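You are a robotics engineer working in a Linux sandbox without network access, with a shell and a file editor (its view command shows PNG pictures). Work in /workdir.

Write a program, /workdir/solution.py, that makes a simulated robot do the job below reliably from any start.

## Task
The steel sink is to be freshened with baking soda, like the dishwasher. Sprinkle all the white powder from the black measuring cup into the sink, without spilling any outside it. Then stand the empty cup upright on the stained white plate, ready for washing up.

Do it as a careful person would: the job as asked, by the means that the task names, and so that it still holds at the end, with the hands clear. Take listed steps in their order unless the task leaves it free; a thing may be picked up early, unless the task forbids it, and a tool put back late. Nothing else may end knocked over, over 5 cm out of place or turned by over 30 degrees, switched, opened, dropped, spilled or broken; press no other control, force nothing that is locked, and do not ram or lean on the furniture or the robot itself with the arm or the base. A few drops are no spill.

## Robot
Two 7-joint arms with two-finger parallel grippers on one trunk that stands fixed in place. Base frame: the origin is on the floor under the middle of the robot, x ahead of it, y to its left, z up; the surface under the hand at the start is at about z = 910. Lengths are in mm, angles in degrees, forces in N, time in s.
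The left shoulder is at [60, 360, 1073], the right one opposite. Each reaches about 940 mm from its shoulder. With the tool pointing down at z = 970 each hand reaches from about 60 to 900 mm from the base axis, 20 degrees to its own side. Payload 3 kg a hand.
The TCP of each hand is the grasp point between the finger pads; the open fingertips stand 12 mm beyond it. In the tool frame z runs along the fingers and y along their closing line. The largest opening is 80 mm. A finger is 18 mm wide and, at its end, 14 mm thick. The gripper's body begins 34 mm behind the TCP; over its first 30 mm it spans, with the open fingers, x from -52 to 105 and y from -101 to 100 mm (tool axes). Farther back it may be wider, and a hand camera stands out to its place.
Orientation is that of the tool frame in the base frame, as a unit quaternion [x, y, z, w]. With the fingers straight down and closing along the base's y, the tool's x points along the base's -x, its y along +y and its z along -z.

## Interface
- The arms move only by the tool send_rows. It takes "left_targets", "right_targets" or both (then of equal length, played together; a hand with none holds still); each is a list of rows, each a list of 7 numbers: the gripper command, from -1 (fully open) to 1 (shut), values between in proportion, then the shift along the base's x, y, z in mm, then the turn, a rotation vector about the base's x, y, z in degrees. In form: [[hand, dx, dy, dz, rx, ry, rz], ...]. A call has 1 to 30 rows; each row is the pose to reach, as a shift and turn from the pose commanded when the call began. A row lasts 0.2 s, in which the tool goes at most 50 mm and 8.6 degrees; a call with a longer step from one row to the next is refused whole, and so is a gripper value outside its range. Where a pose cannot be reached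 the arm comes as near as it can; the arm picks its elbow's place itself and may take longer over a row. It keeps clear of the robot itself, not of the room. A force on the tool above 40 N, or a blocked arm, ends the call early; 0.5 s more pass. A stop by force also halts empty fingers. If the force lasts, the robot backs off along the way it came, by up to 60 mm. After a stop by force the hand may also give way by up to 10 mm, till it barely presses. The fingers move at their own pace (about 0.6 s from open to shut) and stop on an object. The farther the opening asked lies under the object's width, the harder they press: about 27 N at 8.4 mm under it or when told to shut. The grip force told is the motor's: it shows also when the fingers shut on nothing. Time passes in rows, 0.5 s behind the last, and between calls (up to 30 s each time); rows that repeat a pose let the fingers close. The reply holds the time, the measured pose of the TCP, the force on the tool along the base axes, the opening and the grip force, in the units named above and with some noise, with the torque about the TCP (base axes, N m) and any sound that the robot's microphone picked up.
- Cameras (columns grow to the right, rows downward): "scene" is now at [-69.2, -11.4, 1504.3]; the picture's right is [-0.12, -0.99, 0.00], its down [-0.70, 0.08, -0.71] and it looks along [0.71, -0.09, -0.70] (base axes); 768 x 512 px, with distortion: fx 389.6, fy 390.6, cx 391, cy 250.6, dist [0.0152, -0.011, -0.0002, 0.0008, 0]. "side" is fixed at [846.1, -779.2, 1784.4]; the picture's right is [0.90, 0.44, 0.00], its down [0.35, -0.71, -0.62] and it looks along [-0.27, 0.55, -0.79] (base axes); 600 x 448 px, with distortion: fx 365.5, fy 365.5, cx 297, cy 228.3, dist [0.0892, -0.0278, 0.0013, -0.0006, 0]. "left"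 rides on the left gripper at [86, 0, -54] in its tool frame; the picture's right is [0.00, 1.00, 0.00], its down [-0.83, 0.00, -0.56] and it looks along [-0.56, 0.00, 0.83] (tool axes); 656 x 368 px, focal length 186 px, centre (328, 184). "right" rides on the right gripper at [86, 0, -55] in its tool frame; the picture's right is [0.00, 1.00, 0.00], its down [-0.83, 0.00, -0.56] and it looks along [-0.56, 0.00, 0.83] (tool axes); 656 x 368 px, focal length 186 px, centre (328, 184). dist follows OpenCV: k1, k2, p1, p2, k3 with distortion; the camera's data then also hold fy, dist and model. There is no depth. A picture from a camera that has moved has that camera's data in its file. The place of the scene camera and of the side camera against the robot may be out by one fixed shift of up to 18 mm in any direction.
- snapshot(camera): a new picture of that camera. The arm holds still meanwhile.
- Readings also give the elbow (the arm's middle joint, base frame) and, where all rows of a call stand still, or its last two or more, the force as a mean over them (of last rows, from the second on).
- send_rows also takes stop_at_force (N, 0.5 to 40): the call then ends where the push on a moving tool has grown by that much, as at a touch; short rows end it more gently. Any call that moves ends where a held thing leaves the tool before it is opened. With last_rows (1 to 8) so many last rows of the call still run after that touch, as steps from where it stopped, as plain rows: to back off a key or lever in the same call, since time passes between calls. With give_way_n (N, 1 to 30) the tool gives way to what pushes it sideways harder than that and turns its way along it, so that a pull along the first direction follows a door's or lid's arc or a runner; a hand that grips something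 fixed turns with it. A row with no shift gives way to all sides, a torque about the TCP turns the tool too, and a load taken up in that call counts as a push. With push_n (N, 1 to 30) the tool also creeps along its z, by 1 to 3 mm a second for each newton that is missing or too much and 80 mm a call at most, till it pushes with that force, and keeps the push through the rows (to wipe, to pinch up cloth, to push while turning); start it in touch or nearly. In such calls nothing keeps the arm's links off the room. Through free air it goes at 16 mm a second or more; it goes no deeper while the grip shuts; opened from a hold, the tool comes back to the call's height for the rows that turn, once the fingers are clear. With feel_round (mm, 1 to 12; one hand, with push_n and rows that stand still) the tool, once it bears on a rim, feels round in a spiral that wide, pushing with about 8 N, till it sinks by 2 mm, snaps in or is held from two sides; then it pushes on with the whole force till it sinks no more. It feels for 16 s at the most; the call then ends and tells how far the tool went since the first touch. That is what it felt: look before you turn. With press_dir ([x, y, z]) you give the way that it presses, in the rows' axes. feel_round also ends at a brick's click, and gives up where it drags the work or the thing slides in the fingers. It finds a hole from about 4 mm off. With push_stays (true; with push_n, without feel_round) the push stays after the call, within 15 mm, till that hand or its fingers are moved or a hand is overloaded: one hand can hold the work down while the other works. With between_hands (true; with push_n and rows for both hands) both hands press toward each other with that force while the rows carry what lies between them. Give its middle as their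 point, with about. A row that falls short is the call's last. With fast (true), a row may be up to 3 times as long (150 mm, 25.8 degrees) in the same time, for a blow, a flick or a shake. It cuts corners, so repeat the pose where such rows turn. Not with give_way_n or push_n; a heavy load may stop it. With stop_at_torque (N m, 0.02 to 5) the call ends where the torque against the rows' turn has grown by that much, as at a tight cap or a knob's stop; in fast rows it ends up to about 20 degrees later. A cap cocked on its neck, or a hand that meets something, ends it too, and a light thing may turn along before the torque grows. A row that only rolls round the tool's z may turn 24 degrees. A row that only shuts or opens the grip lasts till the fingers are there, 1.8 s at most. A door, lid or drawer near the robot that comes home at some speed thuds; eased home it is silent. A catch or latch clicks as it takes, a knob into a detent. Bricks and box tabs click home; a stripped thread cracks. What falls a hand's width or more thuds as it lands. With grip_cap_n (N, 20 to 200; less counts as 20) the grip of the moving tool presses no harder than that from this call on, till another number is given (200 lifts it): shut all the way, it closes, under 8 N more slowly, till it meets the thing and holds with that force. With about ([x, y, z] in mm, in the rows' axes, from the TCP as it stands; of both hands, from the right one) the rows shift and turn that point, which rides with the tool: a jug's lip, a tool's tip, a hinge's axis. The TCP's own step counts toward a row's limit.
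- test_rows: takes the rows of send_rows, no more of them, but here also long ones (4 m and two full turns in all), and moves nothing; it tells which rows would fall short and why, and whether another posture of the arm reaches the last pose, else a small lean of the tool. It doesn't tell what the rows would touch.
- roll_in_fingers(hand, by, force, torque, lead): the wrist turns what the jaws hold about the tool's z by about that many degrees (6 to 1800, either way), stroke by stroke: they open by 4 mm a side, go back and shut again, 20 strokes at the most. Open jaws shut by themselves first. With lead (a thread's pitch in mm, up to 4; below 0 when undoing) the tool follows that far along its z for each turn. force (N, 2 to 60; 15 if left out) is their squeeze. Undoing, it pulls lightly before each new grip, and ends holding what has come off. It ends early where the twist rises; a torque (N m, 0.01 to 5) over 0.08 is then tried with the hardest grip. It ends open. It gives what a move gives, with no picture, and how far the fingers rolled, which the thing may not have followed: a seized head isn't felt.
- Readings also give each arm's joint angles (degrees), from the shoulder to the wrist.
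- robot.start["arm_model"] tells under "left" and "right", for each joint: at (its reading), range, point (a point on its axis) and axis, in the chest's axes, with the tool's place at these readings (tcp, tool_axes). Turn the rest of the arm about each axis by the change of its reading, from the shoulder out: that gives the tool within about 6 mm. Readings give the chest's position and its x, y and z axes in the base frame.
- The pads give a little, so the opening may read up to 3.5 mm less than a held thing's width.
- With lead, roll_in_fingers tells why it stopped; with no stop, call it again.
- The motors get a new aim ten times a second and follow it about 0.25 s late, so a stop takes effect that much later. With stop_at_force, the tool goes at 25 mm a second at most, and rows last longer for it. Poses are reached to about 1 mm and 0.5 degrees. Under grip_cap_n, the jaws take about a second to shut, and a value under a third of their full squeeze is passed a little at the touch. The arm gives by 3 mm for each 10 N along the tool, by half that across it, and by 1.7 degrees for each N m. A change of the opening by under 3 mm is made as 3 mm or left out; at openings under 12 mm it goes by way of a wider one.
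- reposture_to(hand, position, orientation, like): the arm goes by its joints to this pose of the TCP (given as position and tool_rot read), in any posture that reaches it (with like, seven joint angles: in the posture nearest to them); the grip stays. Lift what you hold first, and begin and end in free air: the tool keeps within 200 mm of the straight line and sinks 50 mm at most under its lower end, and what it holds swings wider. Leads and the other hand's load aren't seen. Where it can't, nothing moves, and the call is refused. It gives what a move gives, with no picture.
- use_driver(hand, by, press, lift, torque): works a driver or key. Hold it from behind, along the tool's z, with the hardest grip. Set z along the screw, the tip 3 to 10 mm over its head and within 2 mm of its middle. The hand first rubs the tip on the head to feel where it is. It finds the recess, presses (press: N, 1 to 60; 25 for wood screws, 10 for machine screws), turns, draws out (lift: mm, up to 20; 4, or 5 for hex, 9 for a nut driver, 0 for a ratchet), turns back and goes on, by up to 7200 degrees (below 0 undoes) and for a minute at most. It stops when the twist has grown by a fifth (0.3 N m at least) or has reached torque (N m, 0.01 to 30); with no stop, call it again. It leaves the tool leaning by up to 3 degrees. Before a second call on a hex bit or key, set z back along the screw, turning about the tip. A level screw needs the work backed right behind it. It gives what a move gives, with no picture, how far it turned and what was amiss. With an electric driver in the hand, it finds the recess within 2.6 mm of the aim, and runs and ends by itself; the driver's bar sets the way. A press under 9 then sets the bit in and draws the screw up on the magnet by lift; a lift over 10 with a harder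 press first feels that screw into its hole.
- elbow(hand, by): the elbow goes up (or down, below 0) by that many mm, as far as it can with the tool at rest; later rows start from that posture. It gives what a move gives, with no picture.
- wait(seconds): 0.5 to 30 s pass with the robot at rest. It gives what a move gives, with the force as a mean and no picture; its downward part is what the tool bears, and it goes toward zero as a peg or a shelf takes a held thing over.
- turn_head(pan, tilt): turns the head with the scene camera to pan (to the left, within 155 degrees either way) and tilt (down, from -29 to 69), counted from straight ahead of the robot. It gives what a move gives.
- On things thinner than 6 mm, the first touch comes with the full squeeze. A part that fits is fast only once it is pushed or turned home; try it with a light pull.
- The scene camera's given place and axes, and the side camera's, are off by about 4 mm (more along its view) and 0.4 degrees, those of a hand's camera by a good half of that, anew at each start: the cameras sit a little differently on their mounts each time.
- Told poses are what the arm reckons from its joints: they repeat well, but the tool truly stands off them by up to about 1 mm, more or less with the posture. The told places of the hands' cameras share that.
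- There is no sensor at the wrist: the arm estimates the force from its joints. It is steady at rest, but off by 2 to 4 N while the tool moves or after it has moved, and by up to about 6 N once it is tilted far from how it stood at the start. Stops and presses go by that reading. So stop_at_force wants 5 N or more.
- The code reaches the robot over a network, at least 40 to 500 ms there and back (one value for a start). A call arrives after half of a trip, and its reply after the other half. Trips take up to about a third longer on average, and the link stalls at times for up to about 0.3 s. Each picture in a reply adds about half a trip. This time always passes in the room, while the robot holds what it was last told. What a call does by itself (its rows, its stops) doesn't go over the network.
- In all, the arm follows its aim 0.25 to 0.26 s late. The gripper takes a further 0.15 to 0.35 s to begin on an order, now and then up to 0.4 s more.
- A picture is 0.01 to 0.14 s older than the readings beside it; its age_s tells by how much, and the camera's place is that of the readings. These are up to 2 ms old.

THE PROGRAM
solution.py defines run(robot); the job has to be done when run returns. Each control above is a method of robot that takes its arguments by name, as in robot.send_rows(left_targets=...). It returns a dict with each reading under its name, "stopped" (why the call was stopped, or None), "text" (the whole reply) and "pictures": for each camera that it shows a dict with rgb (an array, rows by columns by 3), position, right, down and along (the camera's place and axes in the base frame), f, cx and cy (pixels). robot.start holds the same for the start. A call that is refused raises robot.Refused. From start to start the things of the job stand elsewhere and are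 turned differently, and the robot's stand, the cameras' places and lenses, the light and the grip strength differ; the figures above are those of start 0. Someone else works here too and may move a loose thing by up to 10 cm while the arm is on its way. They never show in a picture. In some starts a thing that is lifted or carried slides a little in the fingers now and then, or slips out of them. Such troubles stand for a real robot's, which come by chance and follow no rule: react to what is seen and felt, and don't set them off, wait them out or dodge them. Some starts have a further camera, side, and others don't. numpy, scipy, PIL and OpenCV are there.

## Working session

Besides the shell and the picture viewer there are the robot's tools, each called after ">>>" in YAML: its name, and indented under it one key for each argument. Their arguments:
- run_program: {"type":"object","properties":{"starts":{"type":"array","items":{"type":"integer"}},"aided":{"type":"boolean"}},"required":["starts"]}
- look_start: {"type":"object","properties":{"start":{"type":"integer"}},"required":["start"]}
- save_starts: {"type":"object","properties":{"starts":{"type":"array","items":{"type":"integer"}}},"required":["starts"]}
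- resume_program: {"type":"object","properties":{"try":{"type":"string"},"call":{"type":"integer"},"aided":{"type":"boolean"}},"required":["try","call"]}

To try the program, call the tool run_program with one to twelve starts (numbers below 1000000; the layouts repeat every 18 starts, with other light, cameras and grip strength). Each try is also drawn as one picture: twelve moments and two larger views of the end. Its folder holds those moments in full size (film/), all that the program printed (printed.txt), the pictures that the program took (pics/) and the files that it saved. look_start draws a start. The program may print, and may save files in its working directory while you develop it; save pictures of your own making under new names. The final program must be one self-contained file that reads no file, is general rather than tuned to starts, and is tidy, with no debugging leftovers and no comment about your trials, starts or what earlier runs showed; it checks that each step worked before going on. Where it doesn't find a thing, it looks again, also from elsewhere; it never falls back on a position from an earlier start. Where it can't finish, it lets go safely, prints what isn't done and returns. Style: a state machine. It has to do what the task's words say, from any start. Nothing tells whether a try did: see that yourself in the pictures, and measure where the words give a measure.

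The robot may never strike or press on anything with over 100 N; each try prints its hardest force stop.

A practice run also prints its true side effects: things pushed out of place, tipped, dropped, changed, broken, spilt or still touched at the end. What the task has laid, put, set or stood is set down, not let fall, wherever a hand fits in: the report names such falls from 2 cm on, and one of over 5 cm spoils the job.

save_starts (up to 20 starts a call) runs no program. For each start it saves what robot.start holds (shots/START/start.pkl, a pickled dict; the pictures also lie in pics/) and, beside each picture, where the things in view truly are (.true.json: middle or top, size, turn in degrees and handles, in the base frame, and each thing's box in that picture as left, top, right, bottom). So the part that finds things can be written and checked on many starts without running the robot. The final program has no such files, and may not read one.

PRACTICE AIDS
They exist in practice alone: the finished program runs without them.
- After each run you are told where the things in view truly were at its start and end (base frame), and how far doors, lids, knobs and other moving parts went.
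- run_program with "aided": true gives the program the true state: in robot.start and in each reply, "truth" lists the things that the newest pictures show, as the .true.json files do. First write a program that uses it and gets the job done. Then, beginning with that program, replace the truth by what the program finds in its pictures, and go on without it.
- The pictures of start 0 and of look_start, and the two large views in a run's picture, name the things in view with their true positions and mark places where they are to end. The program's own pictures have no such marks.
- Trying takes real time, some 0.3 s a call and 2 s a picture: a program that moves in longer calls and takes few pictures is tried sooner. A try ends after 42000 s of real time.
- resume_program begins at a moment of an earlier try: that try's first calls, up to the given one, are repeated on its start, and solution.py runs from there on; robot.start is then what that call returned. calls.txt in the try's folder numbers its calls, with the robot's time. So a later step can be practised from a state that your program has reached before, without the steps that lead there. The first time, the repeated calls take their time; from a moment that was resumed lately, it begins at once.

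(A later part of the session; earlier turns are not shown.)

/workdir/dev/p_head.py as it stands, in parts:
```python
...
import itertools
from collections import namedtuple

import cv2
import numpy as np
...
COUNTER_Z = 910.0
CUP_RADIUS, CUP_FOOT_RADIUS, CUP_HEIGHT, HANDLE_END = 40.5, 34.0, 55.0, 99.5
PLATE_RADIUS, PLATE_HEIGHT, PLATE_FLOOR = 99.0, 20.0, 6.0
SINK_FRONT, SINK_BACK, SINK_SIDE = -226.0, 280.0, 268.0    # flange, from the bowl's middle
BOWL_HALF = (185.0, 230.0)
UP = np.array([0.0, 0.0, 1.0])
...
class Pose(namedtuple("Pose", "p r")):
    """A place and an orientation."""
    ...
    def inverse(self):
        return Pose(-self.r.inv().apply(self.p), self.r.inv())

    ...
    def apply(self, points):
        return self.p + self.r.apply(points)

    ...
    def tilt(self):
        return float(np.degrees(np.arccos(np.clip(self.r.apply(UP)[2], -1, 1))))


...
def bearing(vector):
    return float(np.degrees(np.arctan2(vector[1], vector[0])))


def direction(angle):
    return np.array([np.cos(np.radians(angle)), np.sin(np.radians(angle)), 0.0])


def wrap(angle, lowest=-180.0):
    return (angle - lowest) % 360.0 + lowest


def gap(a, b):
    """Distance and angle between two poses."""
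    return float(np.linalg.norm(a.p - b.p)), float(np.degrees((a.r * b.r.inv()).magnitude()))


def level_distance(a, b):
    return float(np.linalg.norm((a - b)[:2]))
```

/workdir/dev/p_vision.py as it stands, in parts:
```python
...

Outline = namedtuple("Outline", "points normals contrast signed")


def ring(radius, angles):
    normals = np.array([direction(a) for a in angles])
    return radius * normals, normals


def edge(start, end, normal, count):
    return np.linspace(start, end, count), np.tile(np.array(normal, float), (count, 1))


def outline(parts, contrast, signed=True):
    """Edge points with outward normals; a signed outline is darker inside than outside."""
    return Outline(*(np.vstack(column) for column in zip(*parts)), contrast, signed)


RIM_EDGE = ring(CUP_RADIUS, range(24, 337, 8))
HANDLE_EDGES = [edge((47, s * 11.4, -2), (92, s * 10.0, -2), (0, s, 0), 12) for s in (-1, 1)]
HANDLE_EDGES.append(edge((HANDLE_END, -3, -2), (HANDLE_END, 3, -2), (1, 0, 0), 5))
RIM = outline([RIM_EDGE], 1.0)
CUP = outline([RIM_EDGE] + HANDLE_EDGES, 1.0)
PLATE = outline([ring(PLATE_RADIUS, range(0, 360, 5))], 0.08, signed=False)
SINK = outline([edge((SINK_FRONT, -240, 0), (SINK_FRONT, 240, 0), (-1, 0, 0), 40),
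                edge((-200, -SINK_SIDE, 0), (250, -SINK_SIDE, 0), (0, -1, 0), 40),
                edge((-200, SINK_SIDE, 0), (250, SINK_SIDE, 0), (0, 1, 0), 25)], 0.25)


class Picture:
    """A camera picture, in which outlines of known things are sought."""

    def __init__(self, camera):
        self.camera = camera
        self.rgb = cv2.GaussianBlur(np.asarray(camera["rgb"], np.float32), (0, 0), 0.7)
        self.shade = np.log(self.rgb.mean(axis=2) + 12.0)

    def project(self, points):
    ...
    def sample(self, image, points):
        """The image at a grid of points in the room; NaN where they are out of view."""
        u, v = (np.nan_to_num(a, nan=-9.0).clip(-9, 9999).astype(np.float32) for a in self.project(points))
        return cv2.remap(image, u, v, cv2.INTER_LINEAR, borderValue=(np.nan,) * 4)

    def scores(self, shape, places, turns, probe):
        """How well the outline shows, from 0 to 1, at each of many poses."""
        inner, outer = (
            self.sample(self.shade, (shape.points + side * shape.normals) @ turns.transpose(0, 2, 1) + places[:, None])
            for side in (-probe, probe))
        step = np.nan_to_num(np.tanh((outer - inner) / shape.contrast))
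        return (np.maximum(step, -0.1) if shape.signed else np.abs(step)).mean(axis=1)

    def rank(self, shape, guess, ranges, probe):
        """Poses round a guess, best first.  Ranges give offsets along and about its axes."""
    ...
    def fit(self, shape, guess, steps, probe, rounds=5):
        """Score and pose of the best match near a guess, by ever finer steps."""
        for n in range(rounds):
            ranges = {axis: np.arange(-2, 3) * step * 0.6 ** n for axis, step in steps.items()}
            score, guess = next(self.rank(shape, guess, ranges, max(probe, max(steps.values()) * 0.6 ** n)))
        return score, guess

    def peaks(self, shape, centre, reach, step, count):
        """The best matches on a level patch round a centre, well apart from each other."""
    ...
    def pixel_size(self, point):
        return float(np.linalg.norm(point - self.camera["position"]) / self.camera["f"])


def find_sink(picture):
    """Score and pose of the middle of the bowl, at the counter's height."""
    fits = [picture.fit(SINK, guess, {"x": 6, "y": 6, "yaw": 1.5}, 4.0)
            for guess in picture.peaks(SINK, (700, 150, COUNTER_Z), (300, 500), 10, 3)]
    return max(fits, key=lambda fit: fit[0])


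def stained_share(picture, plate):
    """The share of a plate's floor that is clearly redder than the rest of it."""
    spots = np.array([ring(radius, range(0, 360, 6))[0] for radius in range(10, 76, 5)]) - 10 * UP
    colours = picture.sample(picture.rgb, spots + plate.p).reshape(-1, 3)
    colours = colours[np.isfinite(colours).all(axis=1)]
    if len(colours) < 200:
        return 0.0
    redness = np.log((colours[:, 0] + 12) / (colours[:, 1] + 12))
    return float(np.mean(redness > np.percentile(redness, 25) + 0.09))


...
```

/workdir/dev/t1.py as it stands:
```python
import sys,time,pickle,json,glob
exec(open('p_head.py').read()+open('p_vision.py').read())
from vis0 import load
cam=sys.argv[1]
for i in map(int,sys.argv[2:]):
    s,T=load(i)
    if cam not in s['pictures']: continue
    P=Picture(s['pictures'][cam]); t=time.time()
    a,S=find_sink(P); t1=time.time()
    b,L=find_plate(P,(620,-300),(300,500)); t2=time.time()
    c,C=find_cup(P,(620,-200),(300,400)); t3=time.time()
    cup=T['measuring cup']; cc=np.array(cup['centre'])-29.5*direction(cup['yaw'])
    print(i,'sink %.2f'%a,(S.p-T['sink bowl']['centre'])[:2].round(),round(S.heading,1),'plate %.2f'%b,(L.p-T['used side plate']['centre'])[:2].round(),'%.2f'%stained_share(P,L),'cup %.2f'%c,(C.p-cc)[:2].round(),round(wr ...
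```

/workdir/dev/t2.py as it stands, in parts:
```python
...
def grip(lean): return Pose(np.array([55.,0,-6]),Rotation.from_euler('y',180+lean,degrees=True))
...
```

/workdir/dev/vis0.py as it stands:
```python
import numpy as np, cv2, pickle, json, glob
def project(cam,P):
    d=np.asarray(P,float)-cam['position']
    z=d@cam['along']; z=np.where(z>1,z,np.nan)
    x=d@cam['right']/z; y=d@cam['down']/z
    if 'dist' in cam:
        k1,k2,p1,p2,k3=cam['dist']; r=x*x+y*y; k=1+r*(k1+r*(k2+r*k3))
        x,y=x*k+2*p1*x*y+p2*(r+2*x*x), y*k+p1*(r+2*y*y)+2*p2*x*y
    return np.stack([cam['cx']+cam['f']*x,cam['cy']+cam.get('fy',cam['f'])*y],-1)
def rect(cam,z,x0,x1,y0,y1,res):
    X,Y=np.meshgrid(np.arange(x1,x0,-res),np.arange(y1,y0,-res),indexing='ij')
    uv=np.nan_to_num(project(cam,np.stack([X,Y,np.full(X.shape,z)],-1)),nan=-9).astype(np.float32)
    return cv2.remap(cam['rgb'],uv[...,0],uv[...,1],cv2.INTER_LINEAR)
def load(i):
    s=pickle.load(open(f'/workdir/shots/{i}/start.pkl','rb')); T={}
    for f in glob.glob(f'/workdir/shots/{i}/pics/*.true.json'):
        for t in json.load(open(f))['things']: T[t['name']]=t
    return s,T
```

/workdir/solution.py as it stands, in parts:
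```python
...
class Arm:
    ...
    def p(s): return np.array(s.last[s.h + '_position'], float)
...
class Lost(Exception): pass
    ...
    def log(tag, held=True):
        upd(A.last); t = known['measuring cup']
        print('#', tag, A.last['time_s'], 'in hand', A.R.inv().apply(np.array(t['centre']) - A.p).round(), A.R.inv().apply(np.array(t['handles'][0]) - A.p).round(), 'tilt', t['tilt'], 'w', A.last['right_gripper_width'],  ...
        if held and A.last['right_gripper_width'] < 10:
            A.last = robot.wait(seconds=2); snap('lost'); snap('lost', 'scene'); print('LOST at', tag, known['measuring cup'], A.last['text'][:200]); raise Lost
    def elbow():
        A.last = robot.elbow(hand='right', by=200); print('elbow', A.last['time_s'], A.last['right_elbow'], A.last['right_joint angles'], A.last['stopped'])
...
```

```bash
cd /workdir/dev; python3 - <<'EOF'
s=open('p_head.py').read()
s=s.replace("40.5, 34.0, 55.0, 99.5","40.5, 34.0, 55.0, 98.0")
open('p_head.py','w').write(s)
v=open('p_vision.py').read()
v=v.replace("edge((47, s * 11.4, -2), (92, s * 10.0, -2), (0, s, 0), 12)","edge((47, s * 11.4, -1.5), (90, s * 9.8, -1.5), (0, s, 0), 12)")
v=v.replace("edge((HANDLE_END, -3, -2), (HANDLE_END, 3, -2), (1, 0, 0), 5)","edge((HANDLE_END, -3, -1.5), (HANDLE_END, 3, -1.5), (1, 0, 0), 5)")
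a=v.index("SINK = outline"); b=v.index("class Picture")
v=v[:a]+'''SINK = outline([edge((SINK_FRONT, -240, 0), (SINK_FRONT, 240, 0), (-1, 0, 0), 40),
                edge((SINK_BACK, -240, 0), (SINK_BACK, -70, 0), (1, 0, 0), 10),
                edge((-BOWL_LENGTH / 2, -180, 0), (-BOWL_LENGTH / 2, 180, 0), (-1, 0, 0), 20)]
               + [edge((-200, s * SINK_SIDE, 0), (250, s * SINK_SIDE, 0), (0, s, 0), 30) for s in (-1, 1)]
               + [edge((-140, s * BOWL_WIDTH / 2, 0), (130, s * BOWL_WIDTH / 2, 0), (0, s, 0), 15) for s in (-1, 1)],
               0.25)
MATCH = {"sink": 0.3, "plate": 0.5, "cup": 0.36, "held": 0.4}    # least scores that count as found


'''+v[b:]
v=v.replace('''    def scores(self''','''    def hide(self, cup):
        """Leave out the part of the picture that the held cup and the fingers cover."""
        for points in (ring(CUP_RADIUS + 3, range(0, 360, 10))[0],
                       np.array([[x, y, 0] for x in (38, HANDLE_END) for y in (-42, 42)])):
            corners = np.nan_to_num(np.column_stack(self.project(cup.apply(points)))).astype(np.int32)
            for image in (self.shade, self.rgb):
                cv2.fillConvexPoly(image, cv2.convexHull(corners), (np.nan,) * 3)

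    def scores(self''')
v=v.replace('''        step = np.nan_to_num(np.tanh((outer - inner) / shape.contrast))
        return (np.maximum(step, -0.1) if shape.signed else np.abs(step)).mean(axis=1)''','''        step = np.tanh((outer - inner) / shape.contrast)
        step = np.maximum(step, -0.1) if shape.signed else np.abs(step)
        return np.nansum(step, axis=1) / np.maximum(np.isfinite(step).sum(axis=1), 0.7 * step.shape[1])''')
a=v.index("def stained_share")
v=v[:a]+'''def plate_likeness(picture, plate):
    """1 for a disc that is white with red stains, less for anything else."""
    spots = np.array([ring(radius, range(0, 360, 6))[0] for radius in range(10, 91, 5)]) - 8 * UP
    colours = picture.sample(picture.rgb, spots + plate.p).reshape(-1, 3) + 12.0
    red, green, _ = colours[np.isfinite(colours).all(axis=1)].T
    if len(red) < 100:
        return 0.0
    white = np.mean(red > 0.6 * np.percentile(red, 80))
    redness = np.log(red / green)
    stained = np.mean(redness > np.percentile(redness, 25) + 0.09)
    greenish = np.mean(redness < np.median(redness) - 0.12)
    return float(min(1.0, stained / 0.04) * np.clip((white - 0.5) / 0.35, 0, 1) * np.clip(1.2 - 20 * greenish, 0, 1))


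def find_plate(picture, centre, reach):
    """Score and pose of the middle of the stained plate's rim."""
    fits = []
    for guess in picture.peaks(PLATE, (*centre[:2], COUNTER_Z + PLATE_HEIGHT), reach, 4, 12):
        score, plate = picture.fit(PLATE, guess, {"x": 2, "y": 2}, max(1.5, picture.pixel_size(guess.p)))
        fits.append((score * plate_likeness(picture, plate), plate))
    return max(fits, key=first)


def find_cup(picture, centre, reach, floor=COUNTER_Z):
    """Score and pose of the cup standing on a level floor."""
    fits = []
    for rim in picture.peaks(RIM, (*centre[:2], floor + CUP_HEIGHT), reach, 4, 8):
        around = {"x": [-4, 0, 4], "y": [-4, 0, 4], "yaw": np.arange(0, 360, 4)}
        guess = next(picture.rank(CUP, rim, around, 4.0))[1]
        fits.append(picture.fit(CUP, guess, {"x": 2, "y": 2, "yaw": 2}, max(1.5, picture.pixel_size(rim.p))))
    return max(fits, key=first)


def find_held_cup(picture, guess):
    """Score and pose of the cup in the fingers, between whose pads it may slide and swing."""
    around = {"x": np.arange(-30, 16, 3), "z": np.arange(-42, 13, 3), "pitch": np.arange(-35, 21, 5)}
    steps = {"x": 1.2, "y": 1.0, "z": 1.2, "yaw": 1.0}
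    _, rough = picture.fit(CUP, next(picture.rank(CUP, guess, around, 3.0))[1], steps, 1.0)
    _, best = max((picture.fit(CUP, rough @ pose(pitch=pitch), steps, 0.8, rounds=3)
                   for pitch in range(-15, 16, 3)), key=first)
    return picture.fit(CUP, best, dict.fromkeys(("x", "y", "z", "pitch", "yaw"), 0.6), 0.8, rounds=3)


def powder_share(picture, cup):
    """The share of the cup's mouth in which something light shows."""
    across = np.arange(-38.0, 38.5, 0.5)
    x, y = np.meshgrid(across, across)
    grey = picture.rgb.mean(axis=2)
    mouth = picture.sample(grey, cup.apply(np.column_stack([x.ravel(), y.ravel(), 0 * x.ravel()])).reshape(*x.shape, 3))
    inside = mouth[np.hypot(x, y) < CUP_RADIUS - 3.5]
    return float(np.mean(inside > 0.4 * np.percentile(grey, 70)))

'''
v=v.replace("key=lambda fit: fit[0]","key=first")
v=v.replace('Outline = namedtuple("Outline", "points normals contrast signed")','Outline = namedtuple("Outline", "points normals contrast signed")\nfirst = itemgetter(0)')
open('p_vision.py','w').write(v)
s=open('p_head.py').read()
s=s.replace("BOWL_HALF = (185.0, 230.0)","BOWL_LENGTH, BOWL_WIDTH = 376.0, 462.0").replace("from collections import namedtuple\n","from collections import namedtuple\nfrom operator import itemgetter\n")
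open('p_head.py','w').write(s)
EOF
cat > p_arm.py <<'EOF'

# --------------------------------------------------------------------------------- arm
# A stance is a pose of the tool as [x, y, z, heading, lean, roll].  With the last three at 0
# the fingers point down and the camera is on the robot's side.  Lean swings the fingers toward
# the heading, roll sideways.  The heading is not wrapped: it tells how the wrist is wound.

DOWN = Rotation.from_quat([0, 1, 0, 0])
SHOULDER = np.array([60.0, -360.0, 1073.0])
UPPER_ARM, FOREARM, FOREARM_BEND, WRIST_OFFSET, HAND_LENGTH = 326.6, 392.8, 12.1, 88.0, 207.0
OPEN, AJAR, SHUT = -1.0, -0.45, 1.0
HANDLE_WIDTH = (17.0, 27.0)


class Trouble(Exception):
    """A step that did not work."""


class CupLost(Trouble):
    """The cup has left the fingers."""


def stance(point, heading=0.0, lean=0.0, roll=0.0):
    return np.array([*point, heading, lean, roll], float)


def raised(place, height):
    return place + stance(height * UP)


def pose_of(place):
    heading, lean, roll = place[3:]
    return Pose(place[:3], Rotation.from_euler("ZXY", [heading, roll, -lean], degrees=True) * DOWN)


def stance_of(tool, near_heading):
    heading, roll, pitch = (tool.r * DOWN.inv()).as_euler("ZXY", degrees=True)
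    return stance(tool.p, wrap(heading, near_heading - 180), -pitch, roll)


def comfortable(place):
    """Whether the right arm takes this stance elbow up, short of its reach and its wrist's stops."""
    x_axis, y_axis, z_axis = pose_of(place).r.as_matrix().T
    hand_end = place[:3] - HAND_LENGTH * z_axis - SHOULDER
    forearm = direction(bearing(hand_end))
    for _ in range(3):
        outward = forearm - (forearm @ z_axis) * z_axis
        wrist = hand_end - WRIST_OFFSET * outward / np.linalg.norm(outward)
        span = np.linalg.norm(wrist)
        at_wrist = np.arccos(np.clip((span ** 2 + FOREARM ** 2 - UPPER_ARM ** 2) / (2 * span * FOREARM), -1, 1))
        slope = np.arcsin(wrist[2] / span) - at_wrist - np.radians(FOREARM_BEND)
        forearm = np.cos(slope) * direction(bearing(wrist)) + np.sin(slope) * UP
    twist = wrap(bearing([-outward @ x_axis, outward @ y_axis]), bearing(wrist) - place[3] - 180)
    bend = np.degrees(np.arccos(forearm @ z_axis))
    return 230 < span < 705 and -195 < twist < 105 and bend > 12


class Arm:
    """Moves of one hand, each checked against the readings."""

    def __init__(self, robot, side):
        self.robot, self.side = robot, side
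        self.reading = robot.start
        self.fingers, self.holding, self.heading = OPEN, False, 0.0

    def read(self, name):
        return self.reading[f"{self.side}_{name}"]

    @property
    def pose(self):
        return Pose(np.array(self.read("position"), float), Rotation.from_quat(self.read("tool_rot")))

    @property
    def stance(self):
        return stance_of(self.pose, self.heading)

    def take(self, reading):
        self.reading = reading
        if self.holding and self.read("gripper_width") < HANDLE_WIDTH[0] / 2:
            self.holding = False
            raise CupLost("the cup slipped out of the fingers")

    def send(self, places, **options):
        start = self.pose
        rows = [[self.fingers, *(goal.p - start.p), *(goal.r * start.r.inv()).as_rotvec(degrees=True)]
                for goal in map(pose_of, places)]
        reading = self.robot.send_rows(**{f"{self.side}_targets": np.array(rows).tolist()}, **options)
        self.heading = (self.heading + places[-1][3]) / 2
        self.take(reading)
        self.heading = self.stance[3]
        return reading["stopped"]

    def move(self, *places, step=40.0, turn=7.0):
        """Go through the stances, by at most step mm and turn degrees a row."""
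        path = [self.stance]
        for place in places:
            way = place - path[-1]
            count = max(np.linalg.norm(way[:3]) / step, np.linalg.norm(way[3:]) / turn, 1)
            path += list(np.linspace(path[-1], place, int(np.ceil(count)) + 1)[1:])
        rows_a_call = min(30, int(165 / turn))
        for part in np.array_split(np.array(path[1:]), int(np.ceil((len(path) - 1) / rows_a_call))):
            stopped = self.send(part)
            if stopped:
                self.rest(0.5)
                raise Trouble(stopped)
            distance, angle = gap(self.pose, pose_of(part[-1]))
            if distance > 12 or angle > 5:
                raise Trouble(f"the hand fell short of its aim by {distance:.0f} mm and {angle:.0f} degrees")

    def feel_down(self, depth, force):
        """Go straight down; True if the hand met something on the way."""
        start = self.stance
        rows = [raised(start, -d) for d in np.linspace(0, depth, int(np.ceil(depth / 4)) + 1)[1:]]
        return bool(self.send(rows, stop_at_force=force))

    def set_fingers(self, command):
        self.fingers, self.holding = command, False
        self.take(self.robot.send_rows(**{f"{self.side}_targets": [[command, 0, 0, 0, 0, 0, 0]] * 5}))

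    def rest(self, seconds):
        self.take(self.robot.wait(seconds=seconds))

    def raise_elbow(self):
        """Bring the elbow back on top when it has swung aside."""
        if abs(self.read("joint angles")[2]) > 25:
            self.take(self.robot.elbow(hand=self.side, by=200))

    def look(self, camera=None):
        camera = camera or self.side
        return Picture(self.robot.snapshot(camera=camera)["pictures"][camera])

EOF
cat > p_job.py <<'EOF'

# --------------------------------------------------------------------------------- job

Grip = namedtuple("Grip", "flip lean roll")     # unflipped, the camera is over the cup
POURING_GRIP = Grip(0, 20, 0)                   # leaning toward the handle's end
FETCHING_GRIPS = [Grip(flip, lean, roll)
                  for roll in (0, 12, -12, 24, -24)
                  for flip, lean in ((0, 0), (1, 0), (0, 20), (1, 15), (1, -15), (0, -12), (0, 35), (1, 28), (1, -22))]
GRIP_POINT = np.array([55.0, 0.0, -7.0])        # in the cup's frame
FOOT = np.array([0.0, 0.0, -CUP_HEIGHT])
LIP = np.array([-CUP_RADIUS, 0.0, 0.0])
CARRY_HEIGHT, CARRY_HEIGHT_AT_PLATE = 30.0, 45.0
TRAVEL_Z = 1130.0
SINK_HEADING = 160.0

# The cup's lip from the middle of the bowl (x, y, z), the handle's heading and the cup's tilt.
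# The powder runs from about 70 degrees on; the hand stays in front of the tap.
OVER_BOWL = [(-60, -190, 85, 160, 0), (-85, -160, 75, 145, 35), (-95, -125, 75, 115, 68)]
SPRINKLING = [(-95, -85, 100, 101, 105), (-95, -45, 150, 97, 140)]
SHAKING = (-95, -45, 170, 97, 148)

SURVEY_STANCES = [stance((520, -120, 1300)), stance((520, -330, 1280), 0, -10), stance((480, 0, 1330), 30)]


def grasp_stance(cup, grip):
    """The stance for this grip on the cup's handle, or None if the arm cannot take it and lift."""
    turn = Rotation.from_euler("XYZ", [grip.roll, 180 + grip.lean, 180 * grip.flip], degrees=True)
    tool = cup @ Pose(GRIP_POINT, turn)
    place = stance_of(tool, bearing(tool.p - SHOULDER) + 45)
    return place if comfortable(place) and comfortable(raised(place, 45)) else None


class Job:
    """The state machine: each state is a method that returns the next state, or None at the end."""

    MOST_STATES, MOST_TROUBLES, MOST_REGRIPS = 120, 14, 4

    def __init__(self, robot):
        self.robot = robot
        self.arm = Arm(robot, "right")
        self.sink = self.plate = self.cup = None    # poses, as last seen
        self.grip = None
        self.held = None                            # the cup's pose in the tool's frame
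        self.failed_grips = set()
        self.emptied = self.standing = self.set_on_plate = False
        self.troubles = self.regrips = 0

    def run(self):
        state = self.clear_left_arm
        for _ in range(self.MOST_STATES):
            try:
                state = state()
            except (Trouble, self.robot.Refused) as trouble:
                print(f"{state.__name__}: {trouble}")
                self.troubles += 1
                if self.troubles > self.MOST_TROUBLES:
                    break
                state = self.recover
            if state is None:
                break
        self.withdraw()
        if not self.emptied:
            print("Not done: the powder is not all in the sink.")
        if not self.standing:
            print("Not done: the cup does not stand on the plate.")
        if self.emptied and self.standing:
            print("Done: the powder is in the sink and the empty cup stands on the plate.")

    # ---- states

    def clear_left_arm(self):
        left = Arm(self.robot, "left")
        left.move(stance((400, left.stance[1], 1300)), stance((300, 560, 1300)), step=48)
        self.arm.take(left.reading)
        return self.survey

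    def survey(self):
        """Find the sink, the plate and the cup, from one place after another."""
        finders = {"sink": find_sink,
                   "plate": lambda picture: find_plate(picture, (650, -300), (350, 500)),
                   "cup": lambda picture: find_cup(picture, (650, -200), (350, 500))}
        found = {}
        for place in SURVEY_STANCES:
            self.travel(place)
            for camera in ("right", "scene"):
                picture = self.arm.look(camera)
                for name in finders.keys() - found.keys():
                    score, where = finders[name](picture)
                    if score > MATCH[name]:
                        found[name] = where
                if len(found) == len(finders):
                    self.sink, self.plate, self.cup = found["sink"], found["plate"], found["cup"]
                    return self.inspect
        print("Not found:", ", ".join(sorted(finders.keys() - found.keys())))
        return None

    def inspect(self):
        """Look at the cup from close above, and decide what is left to do."""
        offset = (self.cup.p - SHOULDER) * [1, 1, 0]
        above = SHOULDER + offset * min(1.0, 730 / np.linalg.norm(offset))
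        heading = np.clip(self.arm.stance[3], bearing(offset) - 30, bearing(offset) + 130)
        self.travel(stance((above[0], above[1], TRAVEL_Z), heading))
        picture = self.arm.look()
        score, plate = find_plate(picture, self.plate.p, (130, 130))
        plate_seen = score > MATCH["plate"]
        if plate_seen:
            self.plate = plate
        if not self.see_cup(picture):
            return self.survey
        if self.set_on_plate and level_distance(self.cup.p, self.plate.p) < 30 and self.cup.tilt < 6:
            if not plate_seen:
                return self.survey
            self.standing = True
            return None
        return self.grasp

    def grasp(self):
        self.set_on_plate = False
        choices = [(grip, grasp_stance(self.cup, grip)) for grip in [POURING_GRIP] + FETCHING_GRIPS
                   if grip not in self.failed_grips]
        self.grip, place = next((choice for choice in choices if choice[1] is not None), (None, None))
        if place is None:
            print("The cup's handle is out of reach.")
            return None
        self.failed_grips.add(self.grip)
        self.arm.fingers = AJAR
        self.travel(raised(place, 45))
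        for _ in range(2):
            planned = self.cup
            if not self.see_cup(self.arm.look()) or gap(self.cup, planned)[0] > 12 or gap(self.cup, planned)[1] > 12:
                self.failed_grips.clear()
                raise Trouble("the cup is not where it was")
            place = stance_of(self.cup @ planned.inverse() @ pose_of(place), place[3])
            if self.arm.stance[2] < place[2] + 30:
                break
            self.arm.move(raised(place, 20), step=10)
        self.arm.move(raised(place, 18), step=10)
        if self.arm.feel_down(self.arm.stance[2] - place[2], 8) and self.arm.stance[2] > place[2] + 3:
            raise Trouble("the fingers met something on their way to the handle")
        self.arm.set_fingers(SHUT)
        if not HANDLE_WIDTH[0] < self.arm.read("gripper_width") < HANDLE_WIDTH[1]:
            self.arm.set_fingers(AJAR)
            raise Trouble("the fingers did not close on the handle")
        self.arm.holding = True
        self.failed_grips.clear()
        self.held = pose_of(place).inverse() @ self.cup
        return self.lift

    def lift(self):
        goal = self.plate.p if self.emptied and self.grip == POURING_GRIP else self.free_spot()
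        self.arm.move(raised(self.arm.stance, self.carry_height(goal) - self.foot_height()), step=10)
        if self.grip != POURING_GRIP:
            return self.turn_cup
        if self.grip_has_slid() and level_distance(self.cup.p, self.plate.p) > PLATE_RADIUS + CUP_RADIUS:
            return self.regrip
        return self.carry_to_plate if self.emptied else self.carry_to_sink

    def turn_cup(self):
        """Bring the cup where, and turn it so that, its handle can be taken for pouring."""
        headings = (130, 190) if self.grip.flip == 0 else (-10, 0)
        self.carry(self.free_spot(), float(np.clip(self.arm.stance[3], *headings)))
        self.set_down(COUNTER_Z)
        return self.inspect

    def regrip(self):
        self.regrips += 1
        self.set_down(COUNTER_Z)
        return self.inspect

    def carry_to_sink(self):
        self.carry(self.free_spot(), SINK_HEADING)
        return self.regrip if self.grip_has_slid() else self.pour

    def pour(self):
        """Tip the cup over the bowl, moving it along with a light shake, until it looks empty."""
        for stage in OVER_BOWL:
            self.arm.move(self.pouring_stance(stage), step=28, turn=5)
            self.see_held_cup()
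            self.arm.raise_elbow()
        for start, end in zip(OVER_BOWL[-1:] + SPRINKLING, SPRINKLING):
            self.shake(np.linspace(start, end, 17)[1:], 5)
            picture = self.see_held_cup()
            self.arm.raise_elbow()
        for _ in range(4):
            self.emptied = powder_share(picture, self.cup) < 0.002
            if self.emptied:
                break
            self.arm.move(self.pouring_stance(SHAKING), step=20, turn=4)
            self.shake([SHAKING] * 12, 14)
            picture = self.see_held_cup()
        return self.leave_sink

    def leave_sink(self):
        """Right the cup over the bowl, then bring it back over the counter."""
        stages = [stage for stage in OVER_BOWL + SPRINKLING if stage[4] < self.held_cup().tilt - 10]
        self.arm.move(*(self.pouring_stance(stage) for stage in stages[::-1]), self.pouring_stance(OVER_BOWL[0]), step=35)
        picture = self.see_held_cup()
        self.emptied = self.emptied and powder_share(picture, self.cup) < 0.05
        self.carry(self.free_spot(), SINK_HEADING)
        if not self.emptied:
            raise Trouble("there is still powder in the cup")
        return self.regrip if self.grip_has_slid() else self.carry_to_plate

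    def carry_to_plate(self):
        """Stop short of the plate to see where it is now, then go over its middle."""
        heading = float(np.interp(self.plate.p[0] - self.sink.p[0], [-150, 20], [110, 160]))
        away = direction(bearing(self.free_spot() - self.plate.p))
        for distance in (120, 160, 190):
            self.carry(self.plate.p + distance * away, heading, CARRY_HEIGHT_AT_PLATE)
            picture = self.see_held_cup()
            picture.hide(self.cup)
            score, plate = find_plate(picture, self.plate.p, (130, 130))
            if score > MATCH["plate"]:
                self.plate = plate
                self.carry(plate.p, heading, CARRY_HEIGHT_AT_PLATE)
                return self.stand_on_plate
        self.carry(self.free_spot(), heading, CARRY_HEIGHT_AT_PLATE)
        self.set_down(COUNTER_Z)
        return self.survey

    def stand_on_plate(self):
        self.see_held_cup()
        self.arm.move(self.carrying_stance(self.plate.p, self.arm.stance[3], PLATE_HEIGHT + 5), step=10)
        picture = self.see_held_cup()
        picture.hide(self.cup)
        score, plate = picture.fit(PLATE, self.plate, {"x": 2, "y": 2}, 1.5)
        if score < MATCH["plate"]:
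            self.arm.move(raised(self.arm.stance, CARRY_HEIGHT_AT_PLATE - self.foot_height()), step=10)
            raise Trouble("the plate is not where it was")
        self.plate = plate
        self.set_down(COUNTER_Z + PLATE_FLOOR)
        self.set_on_plate = True
        return self.inspect

    def recover(self):
        """Go on from a step that did not work, by what the hand holds now."""
        if not self.arm.holding:
            self.rise()
            self.arm.set_fingers(AJAR)
            return self.survey if self.cup is None else self.inspect
        if self.grip != POURING_GRIP:
            return self.regrip
        if self.over_sink():
            return self.leave_sink
        return self.carry_to_plate if self.emptied else self.carry_to_sink

    def withdraw(self):
        """Leave the hand empty and clear of everything."""
        try:
            if self.arm.holding:
                if self.over_sink():
                    self.arm.move(self.pouring_stance(OVER_BOWL[0]), step=25)
                self.carry(self.free_spot(), self.arm.stance[3], CARRY_HEIGHT_AT_PLATE)
                self.set_down(COUNTER_Z)
            self.rise()
        except (Trouble, self.robot.Refused) as trouble:
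            print(f"withdraw: {trouble}")

    # ---- seeing

    def see_cup(self, picture):
        """Find the free cup near where it was."""
        score, cup = find_cup(picture, self.cup.p, (140, 140))
        if level_distance(cup.p, self.plate.p) < PLATE_RADIUS + CUP_FOOT_RADIUS:
            score, cup = find_cup(picture, cup.p, (16, 16), COUNTER_Z + PLATE_FLOOR)
        if score > MATCH["cup"]:
            self.cup = cup
        return score > MATCH["cup"]

    def see_held_cup(self):
        """Measure how the cup lies in the fingers, and return the picture."""
        picture = self.arm.look()
        score, cup = find_held_cup(picture, self.held_cup())
        if score > MATCH["held"]:
            self.held = self.arm.pose.inverse() @ cup
        else:
            self.arm.rest(0.5)
        self.cup = self.held_cup()
        return picture

    def held_cup(self):
        return self.arm.pose @ self.held

    def grip_has_slid(self):
        """Whether the handle has crept so far toward the fingertips that a fresh grip is due."""
        self.see_held_cup()
        tool = self.held.inverse()
        slide = tool.p - GRIP_POINT
        swing = abs(self.level_lean() + self.grip.lean)
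        return self.regrips < self.MOST_REGRIPS and (slide[2] > 7 or slide[0] > 18 or swing > 16)

    def level_lean(self):
        """The tool's lean at which the held cup is level."""
        return float(-np.degrees(np.arcsin(self.held.r.apply(UP)[0])))

    def foot_height(self):
        cup = self.held_cup()
        return cup.apply(FOOT)[2] - CUP_FOOT_RADIUS * np.sin(np.radians(cup.tilt)) - COUNTER_Z

    def over_sink(self):
        return self.sink.inverse().apply(self.held_cup().p)[1] > -SINK_SIDE

    def free_spot(self):
        """A place on the counter beside the sink, clear of the plate."""
        spots = [self.sink.apply([x, -SINK_SIDE - 72, 0]) for x in (-150, -210, -80, -10)]
        return max(spots, key=lambda spot: min(level_distance(spot, self.plate.p), 175))

    # ---- moving

    def rise(self):
        """Lift the empty hand to the height at which it travels, drawing in as needed."""
        place = self.arm.stance
        if place[2] < TRAVEL_Z - 10:
            clear = raised(place, min(45, TRAVEL_Z - place[2]))
            self.arm.move(clear, self.drawn_in(clear), step=25)

    @staticmethod
    def drawn_in(place):
        """A stance at travelling height, over the given one or as near as the arm's reach allows."""
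        above = raised(place, max(0.0, TRAVEL_Z - place[2]))
        inward = -direction(bearing(place[:3] - SHOULDER))
        choices = [above + stance(d * inward) for d in range(0, 160, 10)]
        return next(filter(comfortable, choices), above)

    def travel(self, place):
        """Bring the empty hand to a stance over the top of the things on the counter."""
        self.rise()
        start, over = self.arm.stance, self.drawn_in(place)
        way = [self.drawn_in(between) for between in np.linspace(start, over, 5)[1:-1]]
        self.arm.move(*way, over, place)

    def placing_stance(self, point, goal, heading, lean, roll=0.0):
        """The stance that brings a point of the held cup to a goal."""
        offset = (pose_of(stance(np.zeros(3), heading, lean, roll)) @ self.held).apply(point)
        return stance(goal - offset, heading, lean, roll)

    def carrying_stance(self, spot, heading, height):
        lean, roll = (self.level_lean(), 0.0) if self.grip == POURING_GRIP else self.arm.stance[4:]
        return self.placing_stance(FOOT, np.array([spot[0], spot[1], COUNTER_Z + height]), heading, lean, roll)

    def pouring_stance(self, stage):
        *lip, heading, tilt = stage
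        place = self.placing_stance(LIP, self.sink.apply(lip), heading + self.sink.heading, tilt + self.level_lean())
        wrist_z = place[2] + HAND_LENGTH * np.cos(np.radians(place[4]))
        return raised(place, max(0.0, COUNTER_Z + 110 - wrist_z))

    def carry_height(self, spot):
        way = np.linspace(self.held_cup().p, spot, 20)
        near_plate = min(level_distance(point, self.plate.p) for point in way) < PLATE_RADIUS + CUP_RADIUS + 20
        return CARRY_HEIGHT_AT_PLATE if near_plate else CARRY_HEIGHT

    def carry(self, spot, heading, height=None):
        """Carry the cup low and level; most of a turn waits until the cup is well on its way."""
        height = height or self.carry_height(spot)
        if self.foot_height() < height - 8:
            self.arm.move(raised(self.arm.stance, height - self.foot_height()), step=10)
        start, start_heading = self.held_cup().apply(FOOT), self.arm.stance[3]
        shares = np.linspace(0, 1, 9)[1:]
        self.arm.move(*(self.carrying_stance(start + (spot - start) * share * (2 - share),
                                             start_heading + (heading - start_heading) * share, height)
                        for share in shares), step=35)

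    def shake(self, stages, width):
        """Go through the pouring stages one a row, swaying the cup from side to side."""
        sways = [0, 1, -1] + [1, -1] * len(stages)
        places = [self.pouring_stance(stage) + stance(width * sway * direction(stage[3] + 90))
                  for stage, sway in zip(stages, sways)]
        end = self.pouring_stance(stages[-1])
        self.arm.move(*places, end, end, end, step=45, turn=5.5)

    def set_down(self, floor):
        """Lower the cup until it is felt to stand, let go and lift the hand away."""
        height = floor - COUNTER_Z
        self.arm.move(self.carrying_stance(self.held_cup().apply(FOOT), self.arm.stance[3], height + 12), step=8)
        for _ in range(3):
            touched = self.arm.feel_down(max(4.0, self.foot_height() - height + 7), 6)
            if touched and self.foot_height() < height + 4:
                break
        self.cup = self.held_cup()
        self.arm.set_fingers(AJAR)
        self.rise()


def run(robot):
    Job(robot).run()
EOF
cat > dbg.py <<'EOF'


# ===== DEV ONLY =====
import pickle as _pk, builtins as _bi
_LOG = open('log.txt', 'w'); _K = {}; _SH = []
def _log(*a): _LOG.write(' '.join(map(str, a)) + '\n'); _LOG.flush()
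def print(*a): _log('!!', *a); _bi.print(*a)
_JOB = [None]
def _true_cup():
    t = _K.get('measuring cup')
    if not t: return ''
    j = _JOB[0]; h = np.array(t['handles'][0], float); c = np.array(t['centre'], float)
    s = ' TRUE c%s yaw%d t%d' % (c.astype(int).tolist(), t['yaw'], t['tilt'])
    if j.arm.holding: s += ' inhand %s' % j.arm.pose.inverse().apply(h).round().astype(int).tolist()
    return s
class _R:
    def __init__(s, r): s._r = r; s.start = r.start; s.Refused = r.Refused; s._u(r.start)
    def _u(s, rep):
        for t in rep.get('truth', []) or []:
            o = _K.get(t['name'])
            if o and t['name'] != 'measuring cup' and np.linalg.norm(np.subtract(o['centre'], t['centre'])) > 2: _log('!! TRUE MOVE', t['name'], o['centre'], t['centre'])
            _K[t['name']] = t
    def __getattr__(s, n):
        def call(**k):
            rep = getattr(s._r, n)(**k); s._u(rep)
            if n == 'snapshot':
                j = _JOB[0]
                _SH.append(dict(tag=_ST[0], cam=rep['pictures'][k['camera']], name=k['camera'], truth=dict(_K), p=j.arm.pose.p, q=j.arm.pose.r.as_quat(), holding=j.arm.holding))
                _log('  shot', len(_SH) - 1, k['camera'], _true_cup())
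            elif 'right_position' in rep:
                snd = [l for l in rep['text'].split('\n') if 'sound' in l or 'hear' in l or 'thud' in l]
                _log('  %s t%.1f' % (n, rep['time_s']), np.round(rep['right_position']).astype(int).tolist(), 'j', np.round(rep['right_joint angles']).astype(int).tolist(), 'ez', int(rep['right_elbow'][2]), 'F', rep['right_contact_force'], 'w', rep['right_gripper_width'], rep['right_grasp_force'], (rep['stopped'] or '')[:70], *snd)
            return rep
        return call
_ST = ['']
def _wrap_state(n):
    f = getattr(Job, n)
    def g(self):
        _JOB[0] = self; _ST[0] = n; _log('STATE', n, self.grip if n == 'lift' else ''); return f(self)
    g.__name__ = n; setattr(Job, n, g)
_src = list(Job.__dict__)
for _n in _src[_src.index('clear_left_arm'):_src.index('withdraw') + 1]: _wrap_state(_n)
def _wrap_find(n):
    f = globals()[n]
    def g(*a, **k):
        r = f(*a, **k)
        if isinstance(r, tuple):
            x = ''
            if n == 'find_held_cup':
                t = (_JOB[0].arm.pose.inverse() @ r[1]); x = 'inhand %s' % t.apply([75.5, 0, -3]).round().astype(int).tolist()
            _log('   ', n, '%.2f' % r[0], r[1].p.round().astype(int).tolist(), 'h%.0f t%.0f' % (r[1].heading, r[1].tilt), x)
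        else: _log('   ', n, '%.4f' % r)
        return r
    globals()[n] = g
for _n in ('find_sink', 'find_plate', 'find_cup', 'find_held_cup', 'powder_share'): _wrap_find(_n)
def run(robot):
    try:
        r = _R(robot)
        if 'prelude' in globals(): prelude(r)
        Job(r).run()
    finally: _pk.dump(_SH, open('shots.pkl', 'wb'))
EOF
cat > build.sh <<'EOF'
cd /workdir/dev; cat p_head.py p_vision.py p_arm.py p_job.py > clean.py
if [ "$1" = clean ]; then cp clean.py ../solution.py; else cat clean.py dbg.py $2 > ../solution.py; fi
python3 -m py_compile ../solution.py; rm -rf ../__pycache__
EOF
bash build.sh
cat > t4.py <<'EOF'
exec(open('clean.py').read())
from vis0 import load
for i in range(18):
    s,T=load(i); t=T['measuring cup']; c=np.array(t['centre'])-29.5*direction(t['yaw'])
    cup=pose(c[0],c[1],965,t['yaw'])
    print(i,c[:2].round(),t['yaw'],[(tuple(g),grasp_stance(cup,g)[3:].round().tolist()) for g in [POURING_GRIP]+FETCHING_GRIPS if grasp_stance(cup,g) is not None][:1])
class A: pass
j=Job.__new__(Job); j.held=pose_of(grasp_stance(pose(600,-100,965,150),POURING_GRIP)).inverse()@pose(600,-100,965,150); print(j.level_lean())
EOF
python3 t4.py; python3 t1.py right 0 5 11 12 14 16;python3 t1.py scene 1 11 16
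```

```text
0 [ 683. -117.] 140.0 [((0, 20, 0), [140.0, -20.0, 0.0])]
1 [782. -75.] -134.0 [((1, 0, 0), [46.0, -0.0, 0.0])]
2 [ 606. -141.] -123.0 [((1, 0, 0), [57.0, -0.0, 0.0])]
3 [533. -35.] -66.0 [((0, 20, 0), [-66.0, -20.0, -0.0])]
4 [ 539. -214.] -10.0 [((0, 20, 0), [-10.0, -20.0, 0.0])]
5 [ 814. -102.] 171.0 [((0, 20, 0), [171.0, -20.0, 0.0])]
6 [ 720. -192.] 124.0 [((0, 20, 0), [124.0, -20.0, 0.0])]
7 [ 800. -124.] 175.0 [((0, 20, 0), [175.0, -20.0, 0.0])]
8 [609. -57.] 35.0 [((0, 20, 0), [35.0, -20.0, 0.0])]
9 [745. -50.] 73.0 [((0, -12, 0), [73.0, 12.0, 0.0])]
10 [ 591. -113.] 145.0 [((0, 20, 0), [145.0, -20.0, 0.0])]
11 [657. -60.] -118.0 [((1, 0, 0), [62.0, -0.0, 0.0])]
12 [785. -20.] -118.0 [((1, 0, 0), [62.0, -0.0, 0.0])]
13 [ 617. -142.] 83.0 [((0, 20, 0), [83.0, -20.0, 0.0])]
14 [ 789. -143.] 127.0 [((0, 20, 0), [127.0, -20.0, 0.0])]
15 [ 448. -109.] 113.0 [((0, 20, 0), [113.0, -20.0, 0.0])]
16 [ 483. -113.] -137.0 [((0, 0, 0), [223.0, -0.0, 0.0])]
17 [ 643. -107.] -45.0 [((0, 20, 0), [-45.0, -20.0, 0.0])]
-20.00000000000001Traceback (most recent call last):
  File "/workdir/dev/t1.py", line 13, in <module>
    print(i,'sink %.2f'%a,(S.p-T['sink bowl']['centre'])[:2].round(),round(S.heading,1),'plate %.2f'%b,(L.p-T['used side plate']['centre'])[:2].round(),'%.2f'%stained_share(P,L),'cup %.2f'%c,(C.p-cc)[:2].round(),round(wrap(C.heading-cup['yaw'])),'t %.1f %.1f %.1f'%(t1-t,t2-t1,t3-t2))
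                                                                                                                                                               ^^^^^^^^^^^^^
NameError: name 'stained_share' is not defined
Traceback (most recent call last):
  File "/workdir/dev/t1.py", line 13, in <module>
    print(i,'sink %.2f'%a,(S.p-T['sink bowl']['centre'])[:2].round(),round(S.heading,1),'plate %.2f'%b,(L.p-T['used side plate']['centre'])[:2].round(),'%.2f'%stained_share(P,L),'cup %.2f'%c,(C.p-cc)[:2].round(),round(wrap(C.heading-cup['yaw'])),'t %.1f %.1f %.1f'%(t1-t,t2-t1,t3-t2))
                                                                                                                                                               ^^^^^^^^^^^^^
NameError: name 'stained_share' is not defined
```

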